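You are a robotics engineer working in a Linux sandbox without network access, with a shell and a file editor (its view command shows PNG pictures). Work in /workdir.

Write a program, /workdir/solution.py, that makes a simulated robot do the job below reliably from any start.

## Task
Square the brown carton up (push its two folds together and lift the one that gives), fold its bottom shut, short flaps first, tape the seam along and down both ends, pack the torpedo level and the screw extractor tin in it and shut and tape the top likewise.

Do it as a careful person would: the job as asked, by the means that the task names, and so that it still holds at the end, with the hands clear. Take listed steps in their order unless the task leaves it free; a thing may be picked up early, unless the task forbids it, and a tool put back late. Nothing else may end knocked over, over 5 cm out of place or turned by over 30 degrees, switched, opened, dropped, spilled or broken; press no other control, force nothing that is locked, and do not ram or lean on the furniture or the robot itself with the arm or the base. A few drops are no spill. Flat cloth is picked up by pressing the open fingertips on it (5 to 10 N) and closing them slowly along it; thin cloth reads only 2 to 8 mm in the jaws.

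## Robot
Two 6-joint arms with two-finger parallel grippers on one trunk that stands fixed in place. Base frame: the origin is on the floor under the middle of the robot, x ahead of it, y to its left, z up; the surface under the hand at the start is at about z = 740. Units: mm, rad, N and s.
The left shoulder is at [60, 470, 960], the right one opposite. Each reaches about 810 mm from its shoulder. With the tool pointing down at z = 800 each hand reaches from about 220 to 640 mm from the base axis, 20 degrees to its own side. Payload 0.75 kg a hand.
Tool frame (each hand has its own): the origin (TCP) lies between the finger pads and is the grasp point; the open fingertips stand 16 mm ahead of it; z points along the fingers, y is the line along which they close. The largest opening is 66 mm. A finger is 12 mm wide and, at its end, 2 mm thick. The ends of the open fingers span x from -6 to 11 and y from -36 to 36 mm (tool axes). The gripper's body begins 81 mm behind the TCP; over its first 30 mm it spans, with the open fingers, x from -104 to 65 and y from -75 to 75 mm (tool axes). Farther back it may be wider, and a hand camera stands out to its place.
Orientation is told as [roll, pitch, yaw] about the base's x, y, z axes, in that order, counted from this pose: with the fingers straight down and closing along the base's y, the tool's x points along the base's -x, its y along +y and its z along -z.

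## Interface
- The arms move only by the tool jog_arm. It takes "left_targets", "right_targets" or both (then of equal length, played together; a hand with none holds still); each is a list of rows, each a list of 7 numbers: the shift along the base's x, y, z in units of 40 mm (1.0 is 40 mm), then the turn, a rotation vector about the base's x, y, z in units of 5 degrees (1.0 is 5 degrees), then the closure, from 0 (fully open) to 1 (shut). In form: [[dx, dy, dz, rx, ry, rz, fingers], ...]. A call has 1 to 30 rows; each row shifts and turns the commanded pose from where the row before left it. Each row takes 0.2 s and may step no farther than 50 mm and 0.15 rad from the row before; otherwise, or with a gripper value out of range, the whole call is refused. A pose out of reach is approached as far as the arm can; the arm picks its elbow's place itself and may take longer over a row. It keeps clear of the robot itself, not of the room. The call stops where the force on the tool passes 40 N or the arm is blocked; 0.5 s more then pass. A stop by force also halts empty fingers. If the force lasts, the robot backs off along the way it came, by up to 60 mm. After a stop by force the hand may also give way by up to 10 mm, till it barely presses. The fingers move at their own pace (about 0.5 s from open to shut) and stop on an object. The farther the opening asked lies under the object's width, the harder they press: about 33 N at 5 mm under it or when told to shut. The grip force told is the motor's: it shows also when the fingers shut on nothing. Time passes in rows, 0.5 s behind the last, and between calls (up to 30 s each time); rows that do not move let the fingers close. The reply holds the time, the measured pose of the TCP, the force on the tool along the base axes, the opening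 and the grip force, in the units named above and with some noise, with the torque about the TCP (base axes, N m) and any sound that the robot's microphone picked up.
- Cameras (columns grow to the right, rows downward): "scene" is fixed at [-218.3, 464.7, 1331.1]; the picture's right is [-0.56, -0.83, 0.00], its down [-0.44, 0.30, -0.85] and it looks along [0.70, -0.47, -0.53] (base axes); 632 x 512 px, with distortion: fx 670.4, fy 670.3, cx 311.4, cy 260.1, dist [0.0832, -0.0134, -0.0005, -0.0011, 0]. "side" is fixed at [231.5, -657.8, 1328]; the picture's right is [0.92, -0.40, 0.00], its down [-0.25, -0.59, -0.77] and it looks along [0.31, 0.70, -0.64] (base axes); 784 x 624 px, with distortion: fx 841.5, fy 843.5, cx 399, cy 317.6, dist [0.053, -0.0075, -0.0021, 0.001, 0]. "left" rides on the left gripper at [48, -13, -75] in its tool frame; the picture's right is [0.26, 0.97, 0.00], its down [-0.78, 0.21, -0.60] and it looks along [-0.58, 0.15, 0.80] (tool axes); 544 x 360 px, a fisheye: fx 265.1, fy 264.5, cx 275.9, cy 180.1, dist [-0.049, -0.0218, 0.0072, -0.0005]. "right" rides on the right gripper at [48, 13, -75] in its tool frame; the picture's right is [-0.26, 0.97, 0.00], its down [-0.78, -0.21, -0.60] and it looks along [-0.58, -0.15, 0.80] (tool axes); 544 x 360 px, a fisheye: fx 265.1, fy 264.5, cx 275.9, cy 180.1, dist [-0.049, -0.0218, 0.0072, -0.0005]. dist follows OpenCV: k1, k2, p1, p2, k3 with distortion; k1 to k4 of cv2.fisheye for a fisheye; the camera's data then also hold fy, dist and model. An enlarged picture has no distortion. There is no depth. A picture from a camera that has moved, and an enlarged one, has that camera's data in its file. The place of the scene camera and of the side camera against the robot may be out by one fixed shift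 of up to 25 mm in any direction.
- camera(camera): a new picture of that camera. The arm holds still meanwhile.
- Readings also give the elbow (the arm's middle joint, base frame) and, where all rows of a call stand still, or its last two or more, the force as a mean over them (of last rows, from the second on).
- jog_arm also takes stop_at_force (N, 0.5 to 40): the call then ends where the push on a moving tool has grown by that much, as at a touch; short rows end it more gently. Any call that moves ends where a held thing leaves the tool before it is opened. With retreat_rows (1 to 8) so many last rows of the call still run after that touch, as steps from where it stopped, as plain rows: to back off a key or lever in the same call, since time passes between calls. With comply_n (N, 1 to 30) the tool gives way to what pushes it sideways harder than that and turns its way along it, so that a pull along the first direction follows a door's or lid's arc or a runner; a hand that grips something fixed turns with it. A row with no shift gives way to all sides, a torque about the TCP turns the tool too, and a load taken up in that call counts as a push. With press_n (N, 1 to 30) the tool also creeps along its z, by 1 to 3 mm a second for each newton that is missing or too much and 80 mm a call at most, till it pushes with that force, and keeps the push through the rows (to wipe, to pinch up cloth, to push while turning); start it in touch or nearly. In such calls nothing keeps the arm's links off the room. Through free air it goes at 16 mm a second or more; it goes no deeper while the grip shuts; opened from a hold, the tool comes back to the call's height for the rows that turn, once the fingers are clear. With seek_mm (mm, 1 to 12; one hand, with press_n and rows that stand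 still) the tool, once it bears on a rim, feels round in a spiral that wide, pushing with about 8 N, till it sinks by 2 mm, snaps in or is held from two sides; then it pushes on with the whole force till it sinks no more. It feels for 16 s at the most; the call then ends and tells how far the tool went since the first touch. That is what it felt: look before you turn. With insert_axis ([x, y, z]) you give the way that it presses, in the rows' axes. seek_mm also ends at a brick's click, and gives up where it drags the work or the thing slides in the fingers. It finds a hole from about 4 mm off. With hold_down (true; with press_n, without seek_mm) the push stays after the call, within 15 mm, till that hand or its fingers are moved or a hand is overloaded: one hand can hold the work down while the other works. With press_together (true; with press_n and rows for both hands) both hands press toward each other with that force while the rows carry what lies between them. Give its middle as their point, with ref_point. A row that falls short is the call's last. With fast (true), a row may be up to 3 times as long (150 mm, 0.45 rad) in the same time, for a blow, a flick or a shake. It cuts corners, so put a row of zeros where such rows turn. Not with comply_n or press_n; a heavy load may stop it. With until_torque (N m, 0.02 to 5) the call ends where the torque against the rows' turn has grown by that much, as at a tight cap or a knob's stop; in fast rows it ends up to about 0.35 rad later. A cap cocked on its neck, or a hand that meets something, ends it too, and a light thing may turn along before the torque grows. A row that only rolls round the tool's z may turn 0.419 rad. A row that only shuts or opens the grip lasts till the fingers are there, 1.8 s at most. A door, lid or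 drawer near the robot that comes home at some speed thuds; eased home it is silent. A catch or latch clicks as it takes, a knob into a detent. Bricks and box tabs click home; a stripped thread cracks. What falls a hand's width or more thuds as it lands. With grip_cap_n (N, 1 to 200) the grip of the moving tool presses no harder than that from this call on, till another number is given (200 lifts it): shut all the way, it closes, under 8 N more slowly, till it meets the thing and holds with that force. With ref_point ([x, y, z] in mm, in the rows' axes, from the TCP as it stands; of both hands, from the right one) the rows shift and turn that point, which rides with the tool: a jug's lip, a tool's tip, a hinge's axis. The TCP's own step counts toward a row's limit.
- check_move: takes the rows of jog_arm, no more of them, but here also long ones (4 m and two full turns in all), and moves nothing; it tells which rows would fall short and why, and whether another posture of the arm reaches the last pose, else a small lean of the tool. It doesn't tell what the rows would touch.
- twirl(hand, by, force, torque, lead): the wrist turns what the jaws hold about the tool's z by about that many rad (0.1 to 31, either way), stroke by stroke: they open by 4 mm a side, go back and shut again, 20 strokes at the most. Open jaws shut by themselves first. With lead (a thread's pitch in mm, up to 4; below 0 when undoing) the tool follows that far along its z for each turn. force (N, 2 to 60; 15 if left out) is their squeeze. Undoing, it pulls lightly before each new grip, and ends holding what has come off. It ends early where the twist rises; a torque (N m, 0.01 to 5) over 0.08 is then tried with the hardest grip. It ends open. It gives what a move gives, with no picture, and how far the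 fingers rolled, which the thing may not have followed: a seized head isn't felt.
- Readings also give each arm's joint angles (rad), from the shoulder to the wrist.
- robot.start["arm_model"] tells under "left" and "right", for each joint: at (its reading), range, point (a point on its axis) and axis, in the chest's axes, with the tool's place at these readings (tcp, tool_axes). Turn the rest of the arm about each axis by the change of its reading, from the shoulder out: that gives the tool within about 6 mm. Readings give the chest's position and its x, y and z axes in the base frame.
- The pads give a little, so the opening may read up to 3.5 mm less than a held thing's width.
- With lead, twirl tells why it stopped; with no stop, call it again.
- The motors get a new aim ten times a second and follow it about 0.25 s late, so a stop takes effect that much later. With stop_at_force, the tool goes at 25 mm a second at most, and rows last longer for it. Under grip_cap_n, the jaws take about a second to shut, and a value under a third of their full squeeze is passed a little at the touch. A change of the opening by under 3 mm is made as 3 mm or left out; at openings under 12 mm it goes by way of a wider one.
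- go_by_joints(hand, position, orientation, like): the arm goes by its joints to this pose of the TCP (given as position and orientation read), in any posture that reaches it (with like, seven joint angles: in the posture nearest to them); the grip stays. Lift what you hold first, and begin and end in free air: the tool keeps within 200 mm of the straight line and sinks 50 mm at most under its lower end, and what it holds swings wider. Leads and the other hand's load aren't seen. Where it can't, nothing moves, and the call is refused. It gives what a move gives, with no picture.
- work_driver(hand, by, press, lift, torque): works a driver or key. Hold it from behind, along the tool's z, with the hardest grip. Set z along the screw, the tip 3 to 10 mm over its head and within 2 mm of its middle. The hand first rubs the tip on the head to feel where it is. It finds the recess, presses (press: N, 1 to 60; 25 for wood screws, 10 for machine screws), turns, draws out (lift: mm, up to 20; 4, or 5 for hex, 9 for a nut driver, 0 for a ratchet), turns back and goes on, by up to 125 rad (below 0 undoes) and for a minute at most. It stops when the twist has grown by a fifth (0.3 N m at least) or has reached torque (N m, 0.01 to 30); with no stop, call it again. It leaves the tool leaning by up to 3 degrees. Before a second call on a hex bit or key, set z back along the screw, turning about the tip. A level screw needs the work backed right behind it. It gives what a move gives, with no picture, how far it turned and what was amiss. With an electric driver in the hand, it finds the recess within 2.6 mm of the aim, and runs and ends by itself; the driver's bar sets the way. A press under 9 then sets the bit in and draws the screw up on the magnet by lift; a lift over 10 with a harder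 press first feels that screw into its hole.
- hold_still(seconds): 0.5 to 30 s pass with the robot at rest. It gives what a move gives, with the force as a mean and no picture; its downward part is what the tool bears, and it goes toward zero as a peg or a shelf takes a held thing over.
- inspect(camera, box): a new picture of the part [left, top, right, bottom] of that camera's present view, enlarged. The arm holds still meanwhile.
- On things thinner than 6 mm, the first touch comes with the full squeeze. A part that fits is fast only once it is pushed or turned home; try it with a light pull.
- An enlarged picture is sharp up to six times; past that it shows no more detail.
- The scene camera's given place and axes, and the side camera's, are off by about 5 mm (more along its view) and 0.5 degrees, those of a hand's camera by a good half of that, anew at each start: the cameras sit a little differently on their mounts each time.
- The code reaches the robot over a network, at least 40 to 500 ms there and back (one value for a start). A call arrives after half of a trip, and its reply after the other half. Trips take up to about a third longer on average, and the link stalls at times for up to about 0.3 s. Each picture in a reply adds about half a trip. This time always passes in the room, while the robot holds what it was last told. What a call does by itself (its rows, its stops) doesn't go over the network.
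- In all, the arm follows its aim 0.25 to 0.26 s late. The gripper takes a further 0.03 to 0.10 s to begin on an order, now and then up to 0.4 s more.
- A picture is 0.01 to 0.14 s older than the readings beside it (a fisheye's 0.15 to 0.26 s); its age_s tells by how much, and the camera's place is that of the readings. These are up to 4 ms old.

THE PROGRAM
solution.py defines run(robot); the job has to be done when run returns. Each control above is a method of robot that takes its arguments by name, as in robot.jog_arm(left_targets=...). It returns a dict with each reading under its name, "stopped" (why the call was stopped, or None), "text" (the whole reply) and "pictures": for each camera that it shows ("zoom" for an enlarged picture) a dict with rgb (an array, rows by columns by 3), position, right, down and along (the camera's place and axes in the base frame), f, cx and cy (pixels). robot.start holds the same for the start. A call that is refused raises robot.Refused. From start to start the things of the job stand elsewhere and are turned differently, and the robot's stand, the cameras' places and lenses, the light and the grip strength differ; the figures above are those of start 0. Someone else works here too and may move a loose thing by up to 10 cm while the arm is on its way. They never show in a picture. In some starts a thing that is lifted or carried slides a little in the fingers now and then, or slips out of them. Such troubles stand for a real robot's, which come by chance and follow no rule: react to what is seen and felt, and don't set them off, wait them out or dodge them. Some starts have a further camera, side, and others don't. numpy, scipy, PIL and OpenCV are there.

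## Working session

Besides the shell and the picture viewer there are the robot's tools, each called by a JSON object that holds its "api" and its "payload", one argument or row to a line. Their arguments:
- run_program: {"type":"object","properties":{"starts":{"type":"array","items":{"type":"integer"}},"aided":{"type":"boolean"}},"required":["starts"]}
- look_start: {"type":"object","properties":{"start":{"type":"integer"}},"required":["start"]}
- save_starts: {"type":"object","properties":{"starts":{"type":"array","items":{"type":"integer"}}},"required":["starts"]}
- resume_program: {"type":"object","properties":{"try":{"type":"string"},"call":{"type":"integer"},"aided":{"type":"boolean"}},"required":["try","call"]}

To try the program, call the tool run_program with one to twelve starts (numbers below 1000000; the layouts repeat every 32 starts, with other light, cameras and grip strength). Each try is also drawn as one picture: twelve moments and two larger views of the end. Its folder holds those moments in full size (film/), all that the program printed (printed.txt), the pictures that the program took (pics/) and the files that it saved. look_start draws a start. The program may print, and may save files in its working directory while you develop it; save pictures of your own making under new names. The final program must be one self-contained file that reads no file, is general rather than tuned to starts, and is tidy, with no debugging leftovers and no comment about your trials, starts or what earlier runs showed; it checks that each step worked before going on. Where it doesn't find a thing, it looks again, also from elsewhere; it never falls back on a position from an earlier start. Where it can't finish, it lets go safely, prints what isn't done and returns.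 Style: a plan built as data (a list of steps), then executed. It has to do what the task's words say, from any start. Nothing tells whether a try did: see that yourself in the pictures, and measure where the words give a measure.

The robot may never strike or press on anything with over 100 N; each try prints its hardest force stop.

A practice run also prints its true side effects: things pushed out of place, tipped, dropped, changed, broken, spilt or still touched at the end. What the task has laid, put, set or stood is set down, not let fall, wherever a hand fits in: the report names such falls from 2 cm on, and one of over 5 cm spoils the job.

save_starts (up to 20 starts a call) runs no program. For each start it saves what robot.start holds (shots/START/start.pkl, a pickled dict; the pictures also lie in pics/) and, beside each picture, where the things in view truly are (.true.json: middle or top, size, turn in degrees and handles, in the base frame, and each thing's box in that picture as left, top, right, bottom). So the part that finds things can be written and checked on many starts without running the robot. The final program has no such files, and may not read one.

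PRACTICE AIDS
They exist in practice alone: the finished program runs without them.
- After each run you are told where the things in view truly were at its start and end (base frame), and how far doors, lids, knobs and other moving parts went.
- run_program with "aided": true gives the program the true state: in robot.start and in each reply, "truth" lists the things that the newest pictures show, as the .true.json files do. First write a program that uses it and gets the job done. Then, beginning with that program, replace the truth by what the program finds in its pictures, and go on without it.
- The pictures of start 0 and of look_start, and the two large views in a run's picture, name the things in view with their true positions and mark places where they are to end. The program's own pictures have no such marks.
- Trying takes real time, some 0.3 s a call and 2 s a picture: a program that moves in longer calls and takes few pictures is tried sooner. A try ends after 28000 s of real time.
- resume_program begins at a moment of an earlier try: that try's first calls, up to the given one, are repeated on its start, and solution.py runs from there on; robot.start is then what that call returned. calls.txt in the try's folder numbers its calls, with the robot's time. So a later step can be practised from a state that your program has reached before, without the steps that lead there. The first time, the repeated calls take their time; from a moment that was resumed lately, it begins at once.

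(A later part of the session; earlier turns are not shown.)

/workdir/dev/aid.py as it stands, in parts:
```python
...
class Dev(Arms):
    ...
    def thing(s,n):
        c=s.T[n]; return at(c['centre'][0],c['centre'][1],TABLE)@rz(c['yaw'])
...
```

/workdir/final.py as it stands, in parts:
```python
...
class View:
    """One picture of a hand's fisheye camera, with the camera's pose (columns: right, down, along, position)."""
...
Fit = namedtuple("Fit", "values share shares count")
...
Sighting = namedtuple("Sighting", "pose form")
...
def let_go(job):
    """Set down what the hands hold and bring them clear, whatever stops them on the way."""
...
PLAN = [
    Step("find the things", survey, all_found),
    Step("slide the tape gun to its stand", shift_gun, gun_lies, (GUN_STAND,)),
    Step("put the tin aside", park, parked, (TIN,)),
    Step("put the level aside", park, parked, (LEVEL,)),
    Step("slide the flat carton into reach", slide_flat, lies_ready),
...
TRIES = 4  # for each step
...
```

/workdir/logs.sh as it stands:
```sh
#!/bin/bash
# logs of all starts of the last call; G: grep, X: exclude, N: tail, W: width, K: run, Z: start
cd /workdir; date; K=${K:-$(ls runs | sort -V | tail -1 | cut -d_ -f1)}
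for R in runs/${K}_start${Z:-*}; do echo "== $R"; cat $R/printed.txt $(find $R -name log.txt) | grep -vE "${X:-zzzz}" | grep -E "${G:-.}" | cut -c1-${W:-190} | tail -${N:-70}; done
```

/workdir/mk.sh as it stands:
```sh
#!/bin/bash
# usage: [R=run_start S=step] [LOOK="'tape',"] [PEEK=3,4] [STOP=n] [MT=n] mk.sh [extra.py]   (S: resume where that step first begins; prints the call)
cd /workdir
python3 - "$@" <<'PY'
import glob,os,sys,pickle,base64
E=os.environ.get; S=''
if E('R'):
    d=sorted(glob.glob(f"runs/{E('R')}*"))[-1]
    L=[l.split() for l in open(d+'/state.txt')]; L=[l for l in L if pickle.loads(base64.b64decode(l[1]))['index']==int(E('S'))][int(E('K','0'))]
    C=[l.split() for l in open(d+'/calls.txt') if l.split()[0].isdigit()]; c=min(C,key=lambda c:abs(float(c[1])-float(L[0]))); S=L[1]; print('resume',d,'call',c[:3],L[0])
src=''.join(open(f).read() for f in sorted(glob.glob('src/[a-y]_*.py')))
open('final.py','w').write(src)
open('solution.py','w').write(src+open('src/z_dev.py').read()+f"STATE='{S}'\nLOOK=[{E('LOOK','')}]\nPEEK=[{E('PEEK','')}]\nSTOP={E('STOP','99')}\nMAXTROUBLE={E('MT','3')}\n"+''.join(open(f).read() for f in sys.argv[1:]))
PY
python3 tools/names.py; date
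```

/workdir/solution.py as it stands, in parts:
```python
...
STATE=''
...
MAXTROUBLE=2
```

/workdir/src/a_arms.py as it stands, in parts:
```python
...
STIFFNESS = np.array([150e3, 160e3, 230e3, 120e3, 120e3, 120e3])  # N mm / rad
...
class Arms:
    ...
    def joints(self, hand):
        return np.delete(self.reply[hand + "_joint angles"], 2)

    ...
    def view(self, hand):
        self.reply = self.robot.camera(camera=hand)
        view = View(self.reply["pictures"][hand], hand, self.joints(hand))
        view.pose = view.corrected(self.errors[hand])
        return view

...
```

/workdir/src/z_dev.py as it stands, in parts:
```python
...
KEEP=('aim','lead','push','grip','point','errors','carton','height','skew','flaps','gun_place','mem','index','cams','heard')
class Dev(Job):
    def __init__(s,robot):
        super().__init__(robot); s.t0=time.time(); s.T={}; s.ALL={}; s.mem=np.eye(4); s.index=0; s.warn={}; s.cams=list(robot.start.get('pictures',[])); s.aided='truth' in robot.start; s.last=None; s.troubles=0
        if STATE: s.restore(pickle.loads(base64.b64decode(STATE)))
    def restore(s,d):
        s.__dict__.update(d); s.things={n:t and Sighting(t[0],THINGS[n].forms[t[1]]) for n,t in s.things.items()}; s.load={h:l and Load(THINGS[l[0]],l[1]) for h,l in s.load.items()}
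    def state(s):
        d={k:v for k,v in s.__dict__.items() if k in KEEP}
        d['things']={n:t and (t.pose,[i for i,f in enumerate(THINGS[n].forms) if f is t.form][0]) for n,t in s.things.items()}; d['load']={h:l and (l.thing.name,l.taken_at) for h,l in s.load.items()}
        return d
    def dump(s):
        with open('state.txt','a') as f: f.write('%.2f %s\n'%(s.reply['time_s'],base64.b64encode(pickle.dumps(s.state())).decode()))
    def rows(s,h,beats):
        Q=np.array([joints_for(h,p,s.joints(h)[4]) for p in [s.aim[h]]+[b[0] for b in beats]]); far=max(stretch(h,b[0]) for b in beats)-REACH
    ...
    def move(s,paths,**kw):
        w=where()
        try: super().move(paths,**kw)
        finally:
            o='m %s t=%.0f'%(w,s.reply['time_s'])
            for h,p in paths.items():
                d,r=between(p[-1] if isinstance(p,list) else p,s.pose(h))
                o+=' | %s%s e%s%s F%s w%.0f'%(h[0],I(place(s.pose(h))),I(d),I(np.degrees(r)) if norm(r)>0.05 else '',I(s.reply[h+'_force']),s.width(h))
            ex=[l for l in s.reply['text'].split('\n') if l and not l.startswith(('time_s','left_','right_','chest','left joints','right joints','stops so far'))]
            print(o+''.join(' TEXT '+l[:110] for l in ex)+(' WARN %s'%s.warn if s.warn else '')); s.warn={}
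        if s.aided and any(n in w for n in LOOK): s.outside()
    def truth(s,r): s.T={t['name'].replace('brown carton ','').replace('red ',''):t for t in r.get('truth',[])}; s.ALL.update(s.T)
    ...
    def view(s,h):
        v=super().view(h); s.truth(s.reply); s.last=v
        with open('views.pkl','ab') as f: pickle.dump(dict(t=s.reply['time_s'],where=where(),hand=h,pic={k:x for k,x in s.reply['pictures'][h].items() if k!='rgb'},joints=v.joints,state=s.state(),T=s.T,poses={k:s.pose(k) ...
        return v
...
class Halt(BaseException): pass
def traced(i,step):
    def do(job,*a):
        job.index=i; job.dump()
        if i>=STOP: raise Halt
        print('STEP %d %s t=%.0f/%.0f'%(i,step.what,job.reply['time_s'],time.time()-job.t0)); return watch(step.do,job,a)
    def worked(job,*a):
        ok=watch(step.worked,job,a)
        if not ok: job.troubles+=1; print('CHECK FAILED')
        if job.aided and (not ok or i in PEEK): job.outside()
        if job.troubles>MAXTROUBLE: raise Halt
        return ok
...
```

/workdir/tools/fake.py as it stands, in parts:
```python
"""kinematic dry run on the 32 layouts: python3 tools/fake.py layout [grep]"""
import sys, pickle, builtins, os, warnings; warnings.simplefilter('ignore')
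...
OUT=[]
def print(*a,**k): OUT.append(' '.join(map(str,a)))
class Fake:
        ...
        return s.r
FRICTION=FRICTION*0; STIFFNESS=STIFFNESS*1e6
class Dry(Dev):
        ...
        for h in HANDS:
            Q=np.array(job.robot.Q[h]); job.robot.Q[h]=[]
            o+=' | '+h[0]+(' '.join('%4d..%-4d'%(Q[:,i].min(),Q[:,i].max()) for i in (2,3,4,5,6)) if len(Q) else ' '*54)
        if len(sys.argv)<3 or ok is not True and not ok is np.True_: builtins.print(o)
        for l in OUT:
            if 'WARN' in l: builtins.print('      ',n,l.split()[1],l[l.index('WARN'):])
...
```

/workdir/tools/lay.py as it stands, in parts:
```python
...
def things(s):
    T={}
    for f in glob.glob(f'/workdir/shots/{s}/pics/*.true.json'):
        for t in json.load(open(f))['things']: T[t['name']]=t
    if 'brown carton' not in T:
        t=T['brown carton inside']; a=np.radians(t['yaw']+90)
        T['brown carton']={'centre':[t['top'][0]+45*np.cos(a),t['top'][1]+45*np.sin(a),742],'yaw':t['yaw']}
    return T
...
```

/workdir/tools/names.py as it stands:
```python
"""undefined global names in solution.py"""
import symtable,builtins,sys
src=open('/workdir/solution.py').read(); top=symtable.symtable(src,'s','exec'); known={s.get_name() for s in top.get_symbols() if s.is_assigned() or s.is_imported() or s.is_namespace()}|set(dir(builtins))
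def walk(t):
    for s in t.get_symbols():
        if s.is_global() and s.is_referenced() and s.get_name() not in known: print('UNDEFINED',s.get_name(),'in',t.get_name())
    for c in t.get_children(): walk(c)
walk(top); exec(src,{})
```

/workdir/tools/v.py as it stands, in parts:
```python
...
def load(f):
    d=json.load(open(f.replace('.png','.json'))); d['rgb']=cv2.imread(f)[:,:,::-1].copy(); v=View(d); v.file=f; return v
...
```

```bash
cd /workdir && python3 - <<'EOF'
p='src/a_arms.py'; s=open(p).read()
s=s.replace('''        self.reply = self.robot.camera(camera=hand)
        view = View(self.reply["pictures"][hand], hand, self.joints(hand))
''','''        view = View(self.robot.camera(camera=hand)["pictures"][hand], hand, self.joints(hand))
''')
open(p,'w').write(s)
p='src/z_dev.py'; s=open(p).read()
s=s.replace('''class Dev(Job):
    def __init__(s,robot):
        super().__init__(robot);''','''class Proxy:
    def __init__(s,r): s.r=r; s.start=r.start; s.Refused=r.Refused; s.calls=CALL
    def jog_arm(s,**k): s.calls+=1; return s.r.jog_arm(**k)
    def camera(s,**k): s.calls+=1; s.last=s.r.camera(**k); return s.last
class Dev(Job):
    def __init__(s,robot):
        super().__init__(Proxy(robot));''').replace("v=super().view(h); s.truth(s.reply); s.last=v","v=super().view(h); s.truth(s.robot.last)")
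s=s.replace("dict(t=s.reply['time_s'],where","dict(call=s.robot.calls,where").replace("s.reply['pictures'][h].items()","s.robot.last['pictures'][h].items()")
s=s.replace("f.write('%.2f %s\\n'%(s.reply['time_s'],","f.write('%d %s\\n'%(s.robot.calls,")
s=s.replace("o='m %s t=%.0f'%(w,s.reply['time_s'])","o='m %s #%d'%(w,s.robot.calls)")
s=s.replace("        print(o)\n    def see_carton","        print(o+' #%d'%s.robot.calls)\n    def see_carton")
open(p,'w').write(s)
p='mk.sh'; s=open(p).read()
s=s.replace('''C=[l.split() for l in open(d+'/calls.txt') if l.split()[0].isdigit()]; c=min(C,key=lambda c:abs(float(c[1])-float(L[0]))); S=L[1]; print('resume',d,'call',c[:3],L[0])''','''S=L[1]; CALL=L[0]; print('resume',d,'call',CALL)''').replace("S=''\n","S=''; CALL=0\n").replace("""f"STATE='{S}'""","""f"CALL={CALL}\\nSTATE='{S}'""")
open(p,'w').write(s)
p='tools/fake.py'; s=open(p).read()
s=s.replace("job.robot.Q","job.robot.r.Q")
s=s.replace("FRICTION=FRICTION*0;",'''    def camera(s,camera): return {'pictures':{camera:s.start['pictures'][camera]},'text':'','stopped':None}
if sys.argv[1]=='smoke':
    # every line runs with real vision calls on meaningless pictures
    _f=_fit; _fd=_find; LAY=pickle.load(open('/tmp/lay.pkl','rb'))[1]; STATE=''; MAXTROUBLE=999; TRIES=1
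    def _fit(views,shape,guess,*a,**k): f=_f(views,shape,guess,*a,**{**k,'reaches':(3,)}); return Fit(np.array(guess,float),0.9,f.shares*0+0.9,99)
    def search(*a): return 370,-200,0,1
    def _find(views,thing): return JOB.things.get(thing.name) or Sighting(LAY.get(thing.name,LAY['gun']),thing.forms[0])
    def mount_error(v): return np.zeros(3)
    JOB=Dev(Fake(1)); JOB.aided=True; FRICTION=FRICTION*0; STIFFNESS=STIFFNESS*1e6
    for i,st in enumerate(PLAN):
        st=traced(i,st)
        try: st.do(JOB,*st.arguments); st.worked(JOB,*st.arguments)
        except Trouble as e: let_go(JOB)
    builtins.print('\\n'.join(l for l in OUT if 'TROUBLE' in l or 'FAILED' in l or 'STEP 2' in l)); sys.exit()
FRICTION=FRICTION*0;''')
open(p,'w').write(s)
EOF
LOOK="'tape','long_flaps','turn_over'" PEEK=1,5,6,7,12,16,17,22,24 MT=2 ./mk.sh; time python3 tools/fake.py smoke; head -5 runs/065_start19/calls.txt; cat runs/065_start19/log.txt; ls runs/065_start19/pics
```

```text
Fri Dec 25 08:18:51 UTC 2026
STEP 2 put the tin aside t=42/3
CHECK FAILED
STEP 20 take the tape gun for the top t=483/16
STEP 21 tape the top t=500/17
STEP 22 lay the tape gun down and check the top's tape t=568/18
STEP 23 put the tape gun back in its place t=608/19
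STEP 24 bring the hands clear t=625/19
1 2.9 s jog_arm
2 3.0 s camera
STEP 0 find the things t=0/0
m survey:4 t=3 | l(358 94 935) e(-2 4 -5) F(8 -11 -1) w66 | r(358 -172 977) e(-2 -1 -3) F(10 11 2) w66
CRASH atch(step.do,job,a)
                                                                                                 ~~~~~^^^^^^^^^^^^^^^
  File "solution.py", line 1511, in watch
    try: return f(job,*a)
                ~^^^^^^^^
  File "solution.py", line 712, in survey
    views += job.views()
             ~~~~~~~~~^^
  File "solution.py", line 286, in views
    return [self.view(hand) for hand in HANDS]
            ~~~~~~~~~^^^^^^
  File "solution.py", line 1445, in view
    v=super().view(h); s.truth(s.reply); s.last=v
  File "solution.py", line 281, in view
    view = View(self.reply["pictures"][hand], hand, self.joints(hand))
                                                    ~~~~~~~~~~~^^^^^^
  File "solution.py", line 181, in joints
    return np.delete(self.reply[hand + "_joint angles"], 2)
                     ~~~~~~~~~~^^^^^^^^^^^^^^^^^^^^^^^^
KeyError: 'left_joint angles'

000_left.json
000_left.png
000_right.json
000_right.png
000_scene.json
000_scene.png
000_side.json
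000_side.png
002_left.json
002_left.png
real	0m20.586s
user	0m20.110s
sys	0m0.450s
```

{"api": "run_program", "payload": {
  "starts": [19,0,26,23],
  "aided": true
}}

```text
start 19: the program ran to its end; ended at 149 s after 80 calls; force stops 0; side effects: none; picture: runs/066_start19/film.png
truly, at the start (base frame, mm): brown carton middle [356.0, -142.0, 742.0], turned -91.0 degrees; torpedo level middle [343.0, 150.0, 759.0], turned -143.0 degrees; brown carton inside top [311.0, -141.0, 828.0], turned -91.0 degrees; screw extractor tin middle [520.0, 143.0, 755.0], turned -100.0 degrees; brown carton left wall middle [357.0, -106.0, 749.0], turned to 2.0 degrees (shut 90.0, open 0.0); brown carton left bottom flap middle [267.0, -105.0, 749.0], turned to 0.0 degrees (shut 90.0, open 0.0); brown carton front bottom flap middle [262.0, -140.0, 742.0], turned to 0.0 degrees (shut 90.0, open 0.0); brown carton left top flap middle [447.0, -108.0, 749.0], turned to 0.0 degrees (shut 90.0, open 0.0); brown carton front top flap middle [450.0, -143.0, 742.0], turned to 0.0 degrees (shut 90.0, open 0.0); brown carton back wall middle [353.0, -311.0, 752.0], turned to 178.0 degrees (shut 90.0, open 0.0); brown carton back bottom flap middle [259.0, -310.0, 752.0], turned to 0.0 degrees (shut 90.0, open 0.0); brown carton back top flap middle [447.0, -313.0, 752.0], turned to 0.0 degrees (shut 90.0, open 0.0); brown carton right wall middle [352.0, -347.0, 745.0], turned to 2.0 degrees (shut 90.0, open 0.0); brown carton right bottom flap middle [263.0, -345.0, 745.0], turned to -0.0 degrees (shut 90.0, open 0.0); brown carton right top flap middle [442.0, -348.0, 745.0], turned to -0.0 degrees (shut 90.0, open 0.0)
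truly, at the end (base frame, mm): brown carton middle [356.0, -142.0, 742.0], turned -91.0 degrees; torpedo level middle [343.0, 150.0, 759.0], turned -143.0 degrees; brown carton inside top [311.0, -141.0, 828.0], turned -91.0 degrees; screw extractor tin middle [520.0, 143.0, 755.0], turned -100.0 degrees; red tape gun middle [506.0, -570.0, 769.0], turned 13.0 degrees; brown carton right top flap middle [442.0, -348.0, 745.0], turned to -0.0 degrees (shut 90.0, open 0.0); brown carton right wall middle [352.0, -347.0, 745.0], turned to 2.0 degrees (shut 90.0, open 0.0); brown carton back top flap middle [447.0, -313.0, 752.0], turned to 0.0 degrees (shut 90.0, open 0.0); brown carton back wall middle [353.0, -311.0, 752.0], turned to 178.0 degrees (shut 90.0, open 0.0); brown carton right bottom flap middle [263.0, -345.0, 745.0], turned to -0.0 degrees (shut 90.0, open 0.0); brown carton back bottom flap middle [259.0, -310.0, 752.0], turned to 0.0 degrees (shut 90.0, open 0.0)
truly, parts that move: brown carton left wall turns from 90 (shut) to 0 (open) degrees: 2 at the start, 2 to 2 on the way, 2 at the end; brown carton left bottom flap turns from 90 (shut) to 0 (open) degrees: 0 at the start, 0 to 0 on the way, 0 at the end; brown carton front bottom flap turns from 90 (shut) to 0 (open) degrees: 0 at the start, 0 to 0 on the way, 0 at the end; brown carton left top flap turns from 90 (shut) to 0 (open) degrees: 0 at the start, 0 to 0 on the way, 0 at the end; brown carton front top flap turns from 90 (shut) to 0 (open) degrees: 0 at the start, 0 to 0 on the way, 0 at the end; brown carton back wall turns from 90 (shut) to 0 (open) degrees: 178 at the start, 178 to 178 on the way, 178 at the end; brown carton back bottom flap turns from 90 (shut) to 0 (open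) degrees: 0 at the start, 0 to 0 on the way, 0 at the end; brown carton back top flap turns from 90 (shut) to 0 (open) degrees: 0 at the start, 0 to 0 on the way, 0 at the end

start 0: the program ran to its end; ended at 279 s after 141 calls; force stops 0; side effects: pa carton right is still touched; pa carton left is still touched; pa carton left bottom is still touched; pa carton right bottom is still touched; picture: runs/066_start0/film.png
truly, at the start (base frame, mm): brown carton middle [398.0, 5.0, 742.0], turned -86.0 degrees; torpedo level middle [363.0, 255.0, 759.0], turned -127.0 degrees; brown carton inside top [354.0, 2.0, 828.0], turned -86.0 degrees; screw extractor tin middle [561.0, 339.0, 755.0], turned -69.0 degrees; brown carton front bottom flap middle [305.0, -2.0, 742.0], turned to 0.0 degrees (shut 90.0, open 0.0); brown carton left bottom flap middle [306.0, 33.0, 749.0], turned to 0.0 degrees (shut 90.0, open 0.0); brown carton left wall middle [396.0, 40.0, 749.0], turned to 2.0 degrees (shut 90.0, open 0.0); brown carton back bottom flap middle [318.0, -172.0, 752.0], turned to 0.0 degrees (shut 90.0, open 0.0); brown carton back wall middle [412.0, -164.0, 752.0], turned to 178.0 degrees (shut 90.0, open 0.0); brown carton right bottom flap middle [325.0, -206.0, 745.0], turned to -0.0 degrees (shut 90.0, open 0.0); brown carton right wall middle [415.0, -200.0, 745.0], turned to 2.0 degrees (shut 90.0, open 0.0); brown carton front top flap middle [492.0, 12.0, 742.0], turned to 0.0 degrees (shut 90.0, open 0.0); brown carton left top flap middle [485.0, 47.0, 749.0], turned to 0.0 degrees (shut 90.0, open 0.0); brown carton back top flap middle [505.0, -157.0, 752.0], turned to 0.0 degrees (shut 90.0, open 0.0); brown carton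 right top flap middle [504.0, -192.0, 745.0], turned to -0.0 degrees (shut 90.0, open 0.0); leaflet middle [723.0, -59.0, 873.0], turned -80.0 degrees
truly, at the end (base frame, mm): brown carton middle [371.0, -38.0, 876.0], turned -81.0 degrees; torpedo level middle [346.0, 334.0, 759.0], turned 179.0 degrees; brown carton inside top [457.0, -24.0, 921.0], turned -81.0 degrees; screw extractor tin middle [549.0, 334.0, 755.0], turned 1.0 degrees; brown carton left bottom flap middle [443.0, 55.0, 902.0], turned to 119.0 degrees (shut 90.0, open 0.0); brown carton right bottom flap middle [475.0, -133.0, 883.0], turned to 159.3 degrees (shut 90.0, open 0.0); brown carton right wall middle [477.0, -148.0, 876.0], turned to 87.4 degrees (shut 90.0, open 0.0); brown carton left wall middle [438.0, 92.0, 876.0], turned to 87.4 degrees (shut 90.0, open 0.0); brown carton right top flap middle [477.0, -148.0, 787.0], turned to 0.0 degrees (shut 90.0, open 0.0); brown carton left top flap middle [438.0, 92.0, 787.0], turned to -0.0 degrees (shut 90.0, open 0.0); brown carton back wall middle [544.0, -18.0, 876.0], turned to 92.6 degrees (shut 90.0, open 0.0); brown carton front bottom flap middle [371.0, -38.0, 970.0], turned to 0.2 degrees (shut 90.0, open 0.0); brown carton back bottom flap middle [544.0, -18.0, 970.0], turned to 0.0 degrees (shut 90.0, open 0.0); brown carton front top flap middle [371.0, -39.0, 783.0], turned to -1.2 degrees (shut 90.0, open 0.0); brown carton back top flap middle [543.0, -18.0, 783.0], turned to 1.7 degrees (shut 90.0, open 0.0); leaflet middle [723.0, -59.0, 873.0], turned -80.0 degrees
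truly, parts that move: brown carton front bottom flap turns from 90 (shut) to 0 (open) degrees: 0 at the start, 0 to 0.3 on the way, 0.2 at the end; brown carton left bottom flap turns from 90 (shut) to 0 (open) degrees: 0 at the start, 0 to 126.2 on the way, 119 at the end; brown carton left wall turns from 90 (shut) to 0 (open) degrees: 2 at the start, 2 to 135 on the way, 87.4 at the end; brown carton back bottom flap turns from 90 (shut) to 0 (open) degrees: 0 at the start, 0 to 0 on the way, 0 at the end; brown carton back wall turns from 90 (shut) to 0 (open) degrees: 178 at the start, 45 to 178 on the way, 92.6 at the end; brown carton right bottom flap turns from 90 (shut) to 0 (open) degrees: -0 at the start, -0 to 163.6 on the way, 159.3 at the end; brown carton right wall turns from 90 (shut) to 0 (open) degrees: 2 at the start, 2 to 135 on the way, 87.4 at the end; brown carton front top flap turns from 90 (shut) to 0 (open) degrees: 0 at the start, -1.2 to 3.4 on the way, -1.2 at the end

start 26: the program ran to its end; ended at 292 s after 162 calls; force stops 0; side effects: pa carton right is still touched; pa carton left is still touched; pa carton left bottom is still touched; pa carton right bottom is still touched; picture: runs/066_start26/film.png
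truly, at the start (base frame, mm): brown carton middle [406.0, -239.0, 742.0], turned -95.0 degrees; torpedo level middle [286.0, -8.0, 759.0], turned 136.0 degrees; brown carton inside top [361.0, -235.0, 828.0], turned -95.0 degrees; screw extractor tin middle [533.0, 32.0, 755.0], turned 82.0 degrees; brown carton back wall middle [391.0, -408.0, 752.0], turned to 178.0 degrees (shut 90.0, open 0.0); brown carton back bottom flap middle [298.0, -400.0, 752.0], turned to 0.0 degrees (shut 90.0, open 0.0); brown carton right wall middle [388.0, -444.0, 745.0], turned to 2.0 degrees (shut 90.0, open 0.0); brown carton right bottom flap middle [299.0, -436.0, 745.0], turned to -0.0 degrees (shut 90.0, open 0.0); brown carton back top flap middle [485.0, -416.0, 752.0], turned to 0.0 degrees (shut 90.0, open 0.0); brown carton front bottom flap middle [312.0, -231.0, 742.0], turned to 0.0 degrees (shut 90.0, open 0.0); brown carton right top flap middle [478.0, -451.0, 745.0], turned to -0.0 degrees (shut 90.0, open 0.0); brown carton left wall middle [409.0, -204.0, 749.0], turned to 2.0 degrees (shut 90.0, open 0.0); brown carton left bottom flap middle [319.0, -197.0, 749.0], turned to 0.0 degrees (shut 90.0, open 0.0); brown carton front top flap middle [499.0, -247.0, 742.0], turned to 0.0 degrees (shut 90.0, open 0.0); brown carton left top flap middle [498.0, -212.0, 749.0], turned to 0.0 degrees (shut 90.0, open 0.0); red tape gun middle [309.0, -631.0, 769.0], turned 3.0 degrees
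truly, at the end (base frame, mm): brown carton middle [360.0, -45.0, 877.0], turned -80.0 degrees; torpedo level middle [540.0, 403.0, 759.0], turned -180.0 degrees; brown carton inside top [445.0, -30.0, 921.0], turned -80.0 degrees; screw extractor tin middle [539.0, 333.0, 755.0], turned -1.0 degrees; brown carton left bottom flap middle [430.0, 50.0, 901.0], turned to 121.3 degrees (shut 90.0, open 0.0); brown carton right bottom flap middle [465.0, -140.0, 883.0], turned to 161.5 degrees (shut 90.0, open 0.0); brown carton right wall middle [467.0, -153.0, 877.0], turned to 87.4 degrees (shut 90.0, open 0.0); brown carton left wall middle [425.0, 87.0, 876.0], turned to 87.4 degrees (shut 90.0, open 0.0); brown carton right top flap middle [467.0, -154.0, 787.0], turned to -0.0 degrees (shut 90.0, open 0.0); brown carton left top flap middle [425.0, 86.0, 787.0], turned to 0.0 degrees (shut 90.0, open 0.0); brown carton back wall middle [532.0, -22.0, 877.0], turned to 92.6 degrees (shut 90.0, open 0.0); brown carton front bottom flap middle [360.0, -45.0, 970.0], turned to 0.1 degrees (shut 90.0, open 0.0); brown carton back bottom flap middle [532.0, -22.0, 970.0], turned to 0.0 degrees (shut 90.0, open 0.0); brown carton front top flap middle [359.0, -45.0, 783.0], turned to -0.9 degrees (shut 90.0, open 0.0); brown carton back top flap middle [530.0, -23.0, 783.0], turned to 2.2 degrees (shut 90.0, open 0.0); leaflet middle [697.0, -312.0, 873.0], turned -88.0 degrees
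truly, parts that move: brown carton back wall turns from 90 (shut) to 0 (open) degrees: 178 at the start, 45 to 178 on the way, 92.6 at the end; brown carton back bottom flap turns from 90 (shut) to 0 (open) degrees: 0 at the start, 0 to 0 on the way, 0 at the end; brown carton right wall turns from 90 (shut) to 0 (open) degrees: 2 at the start, 2 to 135 on the way, 87.4 at the end; brown carton right bottom flap turns from 90 (shut) to 0 (open) degrees: -0 at the start, -0 to 163.9 on the way, 161.5 at the end; brown carton back top flap turns from 90 (shut) to 0 (open) degrees: 0 at the start, 0 to 5.3 on the way, 2.2 at the end; brown carton front bottom flap turns from 90 (shut) to 0 (open) degrees: 0 at the start, 0 to 0.2 on the way, 0.1 at the end; brown carton right top flap turns from 90 (shut) to 0 (open) degrees: -0 at the start, -0 to -0 on the way, -0 at the end; brown carton left wall turns from 90 (shut) to 0 (open) degrees: 2 at the start, 2 to 135 on the way, 87.4 at the end

start 23: the program ran to its end; ended at 306 s after 168 calls; force stops 1, the hardest at 40 N; side effects: pa carton right is still touched; pa carton left is still touched; pa carton left bottom is still touched; pa carton right bottom is still touched; picture: runs/066_start23/film.png
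truly, at the start (base frame, mm): brown carton middle [470.0, -65.0, 742.0], turned -90.0 degrees; torpedo level middle [383.0, 206.0, 759.0], turned -122.0 degrees; brown carton inside top [425.0, -65.0, 828.0], turned -90.0 degrees; screw extractor tin middle [679.0, 181.0, 755.0], turned -157.0 degrees; brown carton left bottom flap middle [380.0, -30.0, 749.0], turned to 0.0 degrees (shut 90.0, open 0.0); brown carton front bottom flap middle [376.0, -65.0, 742.0], turned to 0.0 degrees (shut 90.0, open 0.0); brown carton back bottom flap middle [376.0, -235.0, 752.0], turned to 0.0 degrees (shut 90.0, open 0.0); brown carton left wall middle [470.0, -30.0, 749.0], turned to 2.0 degrees (shut 90.0, open 0.0); brown carton right bottom flap middle [380.0, -270.0, 745.0], turned to -0.0 degrees (shut 90.0, open 0.0); brown carton back wall middle [470.0, -235.0, 752.0], turned to 178.0 degrees (shut 90.0, open 0.0); brown carton right wall middle [470.0, -270.0, 745.0], turned to 2.0 degrees (shut 90.0, open 0.0); brown carton left top flap middle [560.0, -30.0, 749.0], turned to 0.0 degrees (shut 90.0, open 0.0); brown carton front top flap middle [564.0, -65.0, 742.0], turned to 0.0 degrees (shut 90.0, open 0.0); brown carton back top flap middle [564.0, -235.0, 752.0], turned to 0.0 degrees (shut 90.0, open 0.0)
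truly, at the end (base frame, mm): brown carton middle [343.0, -36.0, 877.0], turned -84.0 degrees; torpedo level middle [442.0, 401.0, 759.0], turned 180.0 degrees; brown carton inside top [429.0, -27.0, 921.0], turned -84.0 degrees; screw extractor tin middle [542.0, 334.0, 755.0], turned -178.0 degrees; brown carton left bottom flap middle [419.0, 53.0, 902.0], turned to 119.0 degrees (shut 90.0, open 0.0); brown carton right bottom flap middle [442.0, -137.0, 883.0], turned to 159.9 degrees (shut 90.0, open 0.0); brown carton right wall middle [443.0, -151.0, 877.0], turned to 87.4 degrees (shut 90.0, open 0.0); brown carton left wall middle [416.0, 91.0, 876.0], turned to 87.4 degrees (shut 90.0, open 0.0); brown carton right top flap middle [443.0, -151.0, 787.0], turned to -0.0 degrees (shut 90.0, open 0.0); brown carton left top flap middle [416.0, 91.0, 787.0], turned to 0.1 degrees (shut 90.0, open 0.0); brown carton back wall middle [516.0, -24.0, 876.0], turned to 92.6 degrees (shut 90.0, open 0.0); brown carton front bottom flap middle [343.0, -36.0, 970.0], turned to 0.2 degrees (shut 90.0, open 0.0); brown carton back bottom flap middle [516.0, -24.0, 970.0], turned to 0.3 degrees (shut 90.0, open 0.0); brown carton front top flap middle [342.0, -36.0, 783.0], turned to -1.4 degrees (shut 90.0, open 0.0); brown carton back top flap middle [515.0, -24.0, 783.0], turned to 1.9 degrees (shut 90.0, open 0.0); leaflet middle [859.0, -130.0, 873.0], turned -90.0 degrees
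truly, parts that move: brown carton left bottom flap turns from 90 (shut) to 0 (open) degrees: 0 at the start, 0 to 127.8 on the way, 119 at the end; brown carton front bottom flap turns from 90 (shut) to 0 (open) degrees: 0 at the start, 0 to 0.3 on the way, 0.2 at the end; brown carton back bottom flap turns from 90 (shut) to 0 (open) degrees: 0 at the start, 0 to 0.3 on the way, 0.3 at the end; brown carton left wall turns from 90 (shut) to 0 (open) degrees: 2 at the start, 2 to 135 on the way, 87.4 at the end; brown carton right bottom flap turns from 90 (shut) to 0 (open) degrees: -0 at the start, -0 to 162.7 on the way, 159.9 at the end; brown carton back wall turns from 90 (shut) to 0 (open) degrees: 178 at the start, 45 to 178 on the way, 92.6 at the end; brown carton right wall turns from 90 (shut) to 0 (open) degrees: 2 at the start, 2 to 135 on the way, 87.4 at the end; brown carton left top flap turns from 90 (shut) to 0 (open) degrees: 0 at the start, 0 to 0.1 on the way, 0.1 at the end
```

```bash
cd /workdir; wc -l src/*; G="STEP|TROUBLE|Trouble|FAILED|CRASH|END|HALT" N=32 W=130 ./logs.sh
```

```text
  285 src/a_arms.py
  333 src/b_sight.py
  281 src/c_things.py
  254 src/d_carton.py
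  147 src/e_tape.py
   87 src/f_plan.py
  139 src/z_dev.py
 1526 total
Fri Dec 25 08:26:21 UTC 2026
== runs/066_start0
STEP 0 find the things t=0/0
STEP 1 slide the tape gun to its stand t=39/64
STEP 2 put the tin aside t=68/93
STEP 3 put the level aside t=91/118
STEP 4 slide the flat carton into reach t=113/145
STEP 5 square the carton up t=131/164
STEP 6 stand the carton bottom up t=175/212
STEP 7 fold the bottom's short flaps t=199/241
TROUBLE stopped in row 3 (right hand): the held thing left the tool; the commanded pose is now the measured one
Trouble in the step 'fold the bottom's short flaps': stopped in row 3 (right hand): the held thing left the tool; the commanded po
STEP 7 fold the bottom's short flaps t=222/268
TROUBLE stopped in row 3 (right hand): the held thing left the tool; the commanded pose is now the measured one
Trouble in the step 'fold the bottom's short flaps': stopped in row 3 (right hand): the held thing left the tool; the commanded po
STEP 7 fold the bottom's short flaps t=255/306
TROUBLE stopped in row 3 (right hand): the held thing left the tool; the commanded pose is now the measured one
HALT
END t=278/334 troubles 3
== runs/066_start19
STEP 0 find the things t=0/0
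STEP 1 slide the tape gun to its stand t=34/63
CHECK FAILED
Trouble in the step 'slide the tape gun to its stand': the check shows that it has not worked
STEP 1 slide the tape gun to its stand t=84/109
CHECK FAILED
Trouble in the step 'slide the tape gun to its stand': the check shows that it has not worked
STEP 1 slide the tape gun to its stand t=120/149
CHECK FAILED
HALT
END t=148/178 troubles 3
== runs/066_start23
STEP 0 find the things t=0/0
STEP 1 slide the tape gun to its stand t=38/64
STEP 2 put the tin aside t=65/92
STEP 3 put the level aside t=105/138
STEP 4 slide the flat carton into reach t=126/158
STEP 5 square the carton up t=141/177
TROUBLE stopped in row 13 (right hand): the force on the tool passed its limit at 40 N (the readings are from after the stop); t
Trouble in the step 'square the carton up': stopped in row 13 (right hand): the force on the tool passed its limit at 40 N (the re
STEP 4 slide the flat carton into reach t=186/218
STEP 5 square the carton up t=201/239
STEP 6 stand the carton bottom up t=243/286
STEP 7 fold the bottom's short flaps t=266/314
TROUBLE stopped in row 2 (right hand): the held thing left the tool; the commanded pose is now the measured one
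Trouble in the step 'fold the bottom's short flaps': stopped in row 2 (right hand): the held thing left the tool; the commanded po
STEP 7 fold the bottom's short flaps t=286/339
TROUBLE stopped in row 2 (right hand): the held thing left the tool; the commanded pose is now the measured one
HALT
END t=306/362 troubles 3
== runs/066_start26
STEP 0 find the things t=0/0
STEP 1 slide the tape gun to its stand t=52/77
STEP 2 put the tin aside t=71/101
STEP 3 put the level aside t=114/150
STEP 4 slide the flat carton into reach t=142/178
STEP 5 square the carton up t=158/196
STEP 6 stand the carton bottom up t=200/242
STEP 7 fold the bottom's short flaps t=222/271
TROUBLE stopped in row 2 (right hand): the held thing left the tool; the commanded pose is now the measured one
Trouble in the step 'fold the bottom's short flaps': stopped in row 2 (right hand): the held thing left the tool; the commanded po
STEP 7 fold the bottom's short flaps t=242/295
TROUBLE stopped in row 2 (right hand): the held thing left the tool; the commanded pose is now the measured one
Trouble in the step 'fold the bottom's short flaps': stopped in row 2 (right hand): the held thing left the tool; the commanded po
STEP 7 fold the bottom's short flaps t=271/326
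TROUBLE stopped in row 3 (right hand): the held thing left the tool; the commanded pose is now the measured one
HALT
END t=291/352 troubles 3
```

```bash
cd /workdir; Z=19 G="find|again|cal|shift_gun" N=32 W=150 ./logs.sh;  Z=23 G="square:|see|true" N=36 W=170 ./logs.sh | head -28; Z=0 G="short_flaps" N=100 W=190 ./logs.sh | head -12; Z="[02]*" G="find|again|cal" N=100 W=110 ./logs.sh
```

```text
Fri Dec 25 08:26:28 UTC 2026
== runs/066_start19
m shift_gun:5/bring:8 #38 | r(471 -596 918) e(1 -1 0) F(-2 2 -7) w66
  find e gun (199 -625) -167 w22 ['0.58/49', '1.00/26'] err (-460 66) -0.3 tilt 0
m shift_gun:2/take:11 #45 | r(381 -615 919) e(-6 0 1) F(0 1 3) w66
  find e gun (659 -587) 12 w22 ['0.96/22', '0.26/20'] err (-4 -2) -0.8 tilt 0
m shift_gun:2/take:11 #47 | r(472 -596 916) e(2 0 -2)(1 3 -1) F(-7 2 -1) w66
  find e gun (663 -589) 12 w22 ['0.67/54', '0.96/26'] err (0 -5) -1.3 tilt 0
m shift_gun:2/take:16 #49 | r(471 -595 818) e(-3 1 0) F(3 -2 5) w66
m shift_gun:2/take:17 #50 | r(475 -597 818) e(1 -1 0) F(-12 4 3) w66
  again e gun (3 -1 0) 0.75/45 err (3 -6) -1.6 tilt 0
m shift_gun:2/take:19 #52 | r(473 -594 768) e(-1 2 0) F(3 -1 4) w52
m shift_gun:2/take:22 #53 | r(473 -595 767) e(0 0 -1) F(7 -3 9) w22
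m shift_gun:5/bring:3 #54 | r(469 -596 773) e(-1 -1 -7) F(14 -3 -12) w22
m shift_gun:5/bring:4 #55 | r(469 -595 771) e(-1 0 6) F(3 -3 2) w22
m shift_gun:5/bring:5/release:4 #56 | r(470 -595 771) e(0 0 0) F(-3 1 0) w42
m shift_gun:5/bring:7 #57 | r(476 -595 899) e(7 1 -2) F(-2 0 -8) w42
m shift_gun:5/bring:8 #58 | r(471 -595 920) e(1 0 2) F(1 0 -8) w66
  find e gun (196 -627) -167 w22 ['0.54/43', '1.00/24'] err (-460 63) 0.1 tilt 0
m shift_gun:2/take:11 #65 | r(379 -614 919) e(-5 2 1) F(3 1 5) w66
  find e gun (656 -586) 13 w22 ['0.92/22', '0.23/19'] err (-3 -2) -0.5 tilt 0
m shift_gun:2/take:11 #67 | r(469 -596 916) e(1 0 -2)(1 3 -1) F(-15 4 -2) w66
  find e gun (659 -589) 12 w22 ['0.68/55', '1.00/26'] err (0 -5) -1.1 tilt 0
m shift_gun:2/take:16 #69 | r(468 -594 819) e(-3 2 1) F(3 -1 5) w66
m shift_gun:2/take:17 #70 | r(471 -596 817) e(0 -1 -1) F(-12 3 3) w66
  again e gun (4 -2 0) 0.67/41 err (4 -7) -1.5 tilt 0
m shift_gun:2/take:19 #72 | r(469 -596 769) e(-2 -1 1) F(4 -1 4) w52
m shift_gun:2/take:22 #73 | r(468 -596 767) e(-1 0 -2) F(4 -1 6) w22
m shift_gun:5/bring:3 #74 | r(466 -594 771) e(-4 1 -9) F(6 -3 -11) w22
m shift_gun:5/bring:4 #75 | r(472 -595 771) e(2 0 6) F(4 -1 1) w22
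m shift_gun:5/bring:5/release:4 #76 | r(472 -595 771) e(0 0 0) F(-3 1 1) w42
m shift_gun:5/bring:7 #77 | r(479 -596 901) e(7 -1 0) F(-2 1 -8) w42
m shift_gun:5/bring:8 #78 | r(471 -596 919) e(1 -1 1) F(0 0 -7) w66
  find e gun (199 -627) -167 w22 ['0.56/48', '1.00/26'] err (-460 64) 0.0 tilt 0
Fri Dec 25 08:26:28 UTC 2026
== runs/066_start23
m square:33 #94 | l(400 59 800) e(-2 0 -1) F(2 -1 -7) w0
m square:33 #95 | l(406 55 761) e(4 -3 12) F(-10 8 10) w0 | r(401 -373 769) e(0 -1 3) F(-9 -7 11) w65
m square:33 #96 | r(404 -337 769) e(3 -11 3) F(-7 -17 11) w66
m square:33 #97 | r(401 -328 837) e(0 -17 -6)(-3 1 0) F(-2 -18 -7) w66
m square:33 #98 | r(420 -308 903) e(19 -141 -23)(-5 0 -2) F(3 2 3) w66 TEXT stopped in row 13 (right hand): the force on the tool passed its limit at 40 N (the readings a
   true (425 -46) 0 z779 tilt 18 wall 2 bottom 0 0 0 0 top 0 0 0 0 #99
  see slide_flat:3/lies_ready:1 (425 -47 0 89 0 0 0 0) share 0.87 [0.99 0.68] n 144
   true (425 -46) -0 z742 tilt 0 wall 2 bottom 0 0 0 0 top 0 0 0 0 #107
  see slide_flat:3/lies_ready:1 (424 -47 0 89 0 0 0 0) share 0.90 [0.96 0.82] n 164
   true (425 -46) -0 z742 tilt 0 wall 2 bottom 0 0 0 0 top 0 0 0 0 #110
  see lies_ready:1 (402 -81 0 88 0 0 0 0) share 0.92 [0.99 0.85] n 187
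   true (403 -80) -0 z742 tilt 0 wall 2 bottom 0 0 0 0 top 0 0 0 0 #117
m square:33 #118 | l(395 64 797) e(-6 3 -5) F(2 0 4) w0 | r(395 -376 824) e(-5 -3 5) F(10 5 -6) w66
m square:33 #119 | l(405 60 802) e(3 -1 0) F(-10 6 5) w0 | r(402 -373 822) e(2 0 3) F(-8 -2 4) w66
m square:33 #120 | l(402 62 800) e(0 0 -2) F(4 -4 -2) w0 | r(398 -373 819) e(-2 0 0) F(1 0 4) w66
m square:33 #121 | l(400 61 754) e(-2 0 4) F(-10 9 10) w0 | r(399 -373 770) e(-1 0 1) F(-6 -2 5) w66
m square:33 #122 | r(403 -340 768) e(3 -13 -1) F(-10 -20 13) w66
m square:33 #123 | r(404 -321 840) e(4 -12 -4) F(1 -12 -4) w66
m square:33 #124 | r(405 -163 927) e(5 1 1) F(-6 -11 1) w66
m square:35 #125 | r(411 -161 931) e(6 0 4) F(-11 -12 17) w66
m square:36 #126 | r(419 -159 937) e(9 -5 4) F(-14 -15 19) w64
m square:37 #127 | l(406 208 983) e(4 -3 2) F(0 -1 -8) w0
m square:38 #128 | r(417 -57 887) e(7 -2 2) F(-11 -18 14) w64
m square:39 #129 | r(415 -174 965) e(5 3 -9) F(0 1 -7) w66
m is_square:1 #130 | l(400 127 993) e(-2 0 2) F(-7 5 1) w66 | r(400 -290 996) e(-1 -1 5) F(13 0 -2) w66
  see is_square:1 (409 -93 -1 10 0 0 0 0) share 0.91 [0.96 0.87] n 226
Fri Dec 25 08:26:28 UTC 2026
== runs/066_start0
m short_flaps:12 #100 | l(407 79 937) e(7 1 3) F(-10 27 2) w66 | r(405 -123 938) e(5 -5 3) F(-10 -24 2) w66
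m short_flaps:14 #101 | l(399 85 936) e(-1 -4 2) F(9 -10 2) w66 | r(399 -129 936) e(-1 1 2) F(9 9 2) w66
m short_flaps:15 #102 | l(399 88 896) e(-1 2 1) F(1 -1 8) w66 | r(401 -140 894) e(1 2 1) F(-10 -7 2) w66
m short_flaps:16 #103 | l(403 79 895) e(3 4 -1) F(-10 11 3) w66 | r(402 -134 894) e(2 -2 1) F(-10 -9 2) w66
m short_flaps:17 #104 | r(407 -142 890) e(7 -11 -3) F(0 1 1) w25 TEXT stopped in row 3 (right hand): the held thing left the tool; the commanded pose is now the measured one
m short_flaps:3 #111 | l(397 191 988) e(-3 3 -4) F(3 -1 4) w66 | r(397 -228 991) e(-3 0 0) F(0 0 6) w66
  see short_flaps:3 (417 -23 2 1 0 90 -1 74) share 0.85 [0.78 0.93] n 184
m short_flaps:4 #114 | l(413 141 941) e(1 -1 2) F(-8 4 6) w66 | r(421 -188 937) e(0 0 -2) F(-8 -2 5) w66
m short_flaps:5 #115 | l(414 141 940) e(1 -1 1) F(-10 1 5) w66
m short_flaps:6/clamp:1 #116 | l(414 118 938) e(1 4 -1) F(-9 13 7) w65 | r(424 -164 940) e(4 -4 1) F(-8 -11 4) w66
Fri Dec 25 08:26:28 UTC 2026
== runs/066_start0
STEP 0 find the things t=0/0
  cal [394.57   5.97   4.66] share 0.91 min 0.81
  find level (359 258) 53 w22 ['0.73/240', '0.55/155', '0.40/110'] err (-2 -1) -0.0 tilt 0
  find r tin (557 343) -69 w52 ['0.78/235'] err (-2 1) 0.3 tilt 0
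  find e gun (675 -489) 1 w22 ['0.79/762', '0.37/315'] err (-1 -3) -0.3 tilt 0
  find e gun (675 -491) 0 w22 ['0.78/61', '1.00/26'] err (-1 -4) -0.9 tilt 0
  again e gun (2 -1 0) 0.79/55 err (1 -5) -1.1 tilt 0
  find e gun (659 -587) 12 w22 ['0.70/55', '0.96/24'] err (-2 -1) 0.0 tilt 0
  find r tin (556 342) -69 w52 ['1.00/42'] err (-2 1) 0.2 tilt 0
  again r tin (0 1 0) 0.92/34 err (-1 1) -0.1 tilt 0
  find r tin (543 337) 1 w52 ['1.00/42'] err (-1 2) -0.6 tilt 0
  find level (356 254) 53 w22 ['1.00/36', '0.24/8', '0.55/18'] err (3 -1) -0.4 tilt 0
  again level (1 0 0) 0.83/34 err (2 -1) -0.3 tilt 0
  find level (338 336) -1 w22 ['1.00/42', '0.22/8', '0.47/17'] err (3 -1) 0.1 tilt 0
== runs/066_start23
STEP 0 find the things t=0/0
  cal [470.89 -60.83   0.27] share 0.88 min 0.62
  find level (382 210) 58 w22 ['0.68/322', '0.39/166', '0.31/141'] err (0 0) -0.0 tilt 0
  find r tin (681 187) 24 w52 ['0.87/373'] err (-3 0) 0.2 tilt 0
  find e gun (662 -547) 5 w22 ['0.76/716', '0.39/296'] err (-1 -1) -0.1 tilt 0
  find e gun (660 -548) 5 w22 ['0.78/63', '1.00/26'] err (-2 -2) -0.5 tilt 0
  again e gun (4 -1 0) 0.77/48 err (2 -3) -0.9 tilt 0
  find e gun (661 -589) 11 w22 ['0.72/58', '0.93/26'] err (-2 -1) -0.0 tilt 0
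  find r tin (681 186) 23 w52 ['0.87/47'] err (-2 1) 0.1 tilt 0
  again r tin (0 0 0) 0.71/41 err (-2 1) 0.0 tilt 0
  find r tin (568 228) 26 w52 ['0.81/46'] err (-1 0) -0.6 tilt 0
  find r tin (566 227) 26 w52 ['0.97/38'] err (1 0) -0.6 tilt 0
  again r tin (0 0 0) 0.97/37 err (1 0) -0.6 tilt 0
  find r tin (539 338) 2 w52 ['1.00/42'] err (2 0) -0.0 tilt 0
  find level (380 207) 58 w22 ['0.95/37', '0.26/9', '0.49/17'] err (4 -1) -0.6 tilt 0
  again level (1 -1 0) 0.83/35 err (3 0) -0.3 tilt 0
  find level (436 405) -0 w22 ['0.97/39', '0.19/7', '0.53/19'] err (5 0) -0.6 tilt 0
== runs/066_start26
STEP 0 find the things t=0/0
  cal [ 407.75 -239.8    -4.77] share 0.88 min 0.76
  find level (285 -7) -45 w22 ['0.73/381', '0.33/184', '0.28/148'] err (3 0) -0.7 tilt 0
  find r tin (536 33) 82 w52 ['0.76/476'] err (1 -1) 0.3 tilt 0
  find e gun None ['0.12/80', '0.46/352'] found False in view True
  find e gun None ['0.08/7', '0.12/8'] found False in view True
  find e gun None ['0.10/11', '0.06/8'] found False in view True
  find e gun (453 -676) 3 w22 ['0.88/92', '0.74/34'] err (-3 -1) -0.5 tilt 0
  find e gun (453 -676) 3 w22 ['0.84/68', '1.00/26'] err (-2 -2) -0.2 tilt 0
  again e gun (3 -1 0) 0.85/50 err (0 -3) -0.5 tilt 0
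  find e gun (661 -589) 12 w22 ['0.78/60', '0.96/25'] err (-2 -1) -0.6 tilt 0
  find r tin (535 33) 82 w52 ['0.78/60'] err (1 0) -0.2 tilt 0
  again r tin (1 0 0) 0.58/35 err (2 0) -0.4 tilt 0
  find r tin (466 91) 83 w52 ['0.72/52'] err (2 0) -0.1 tilt 0
  find r tin (466 91) 83 w52 ['1.00/40'] err (3 0) -0.2 tilt 0
  again r tin (-1 -1 0) 0.97/39 err (2 -1) -0.2 tilt 0
  find r tin (541 334) -1 w52 ['1.00/42'] err (0 2) 0.1 tilt 0
  find level (285 -7) -44 w22 ['0.91/43', '0.51/22', '0.41/18'] err (3 1) -0.4 tilt 0
  again level (2 1 0) 0.69/52 err (1 -1) -0.6 tilt 0
  find level (535 405) 0 w22 ['0.98/41', '0.50/20', '0.46/18'] err (6 -3) 0.4 tilt 0
```

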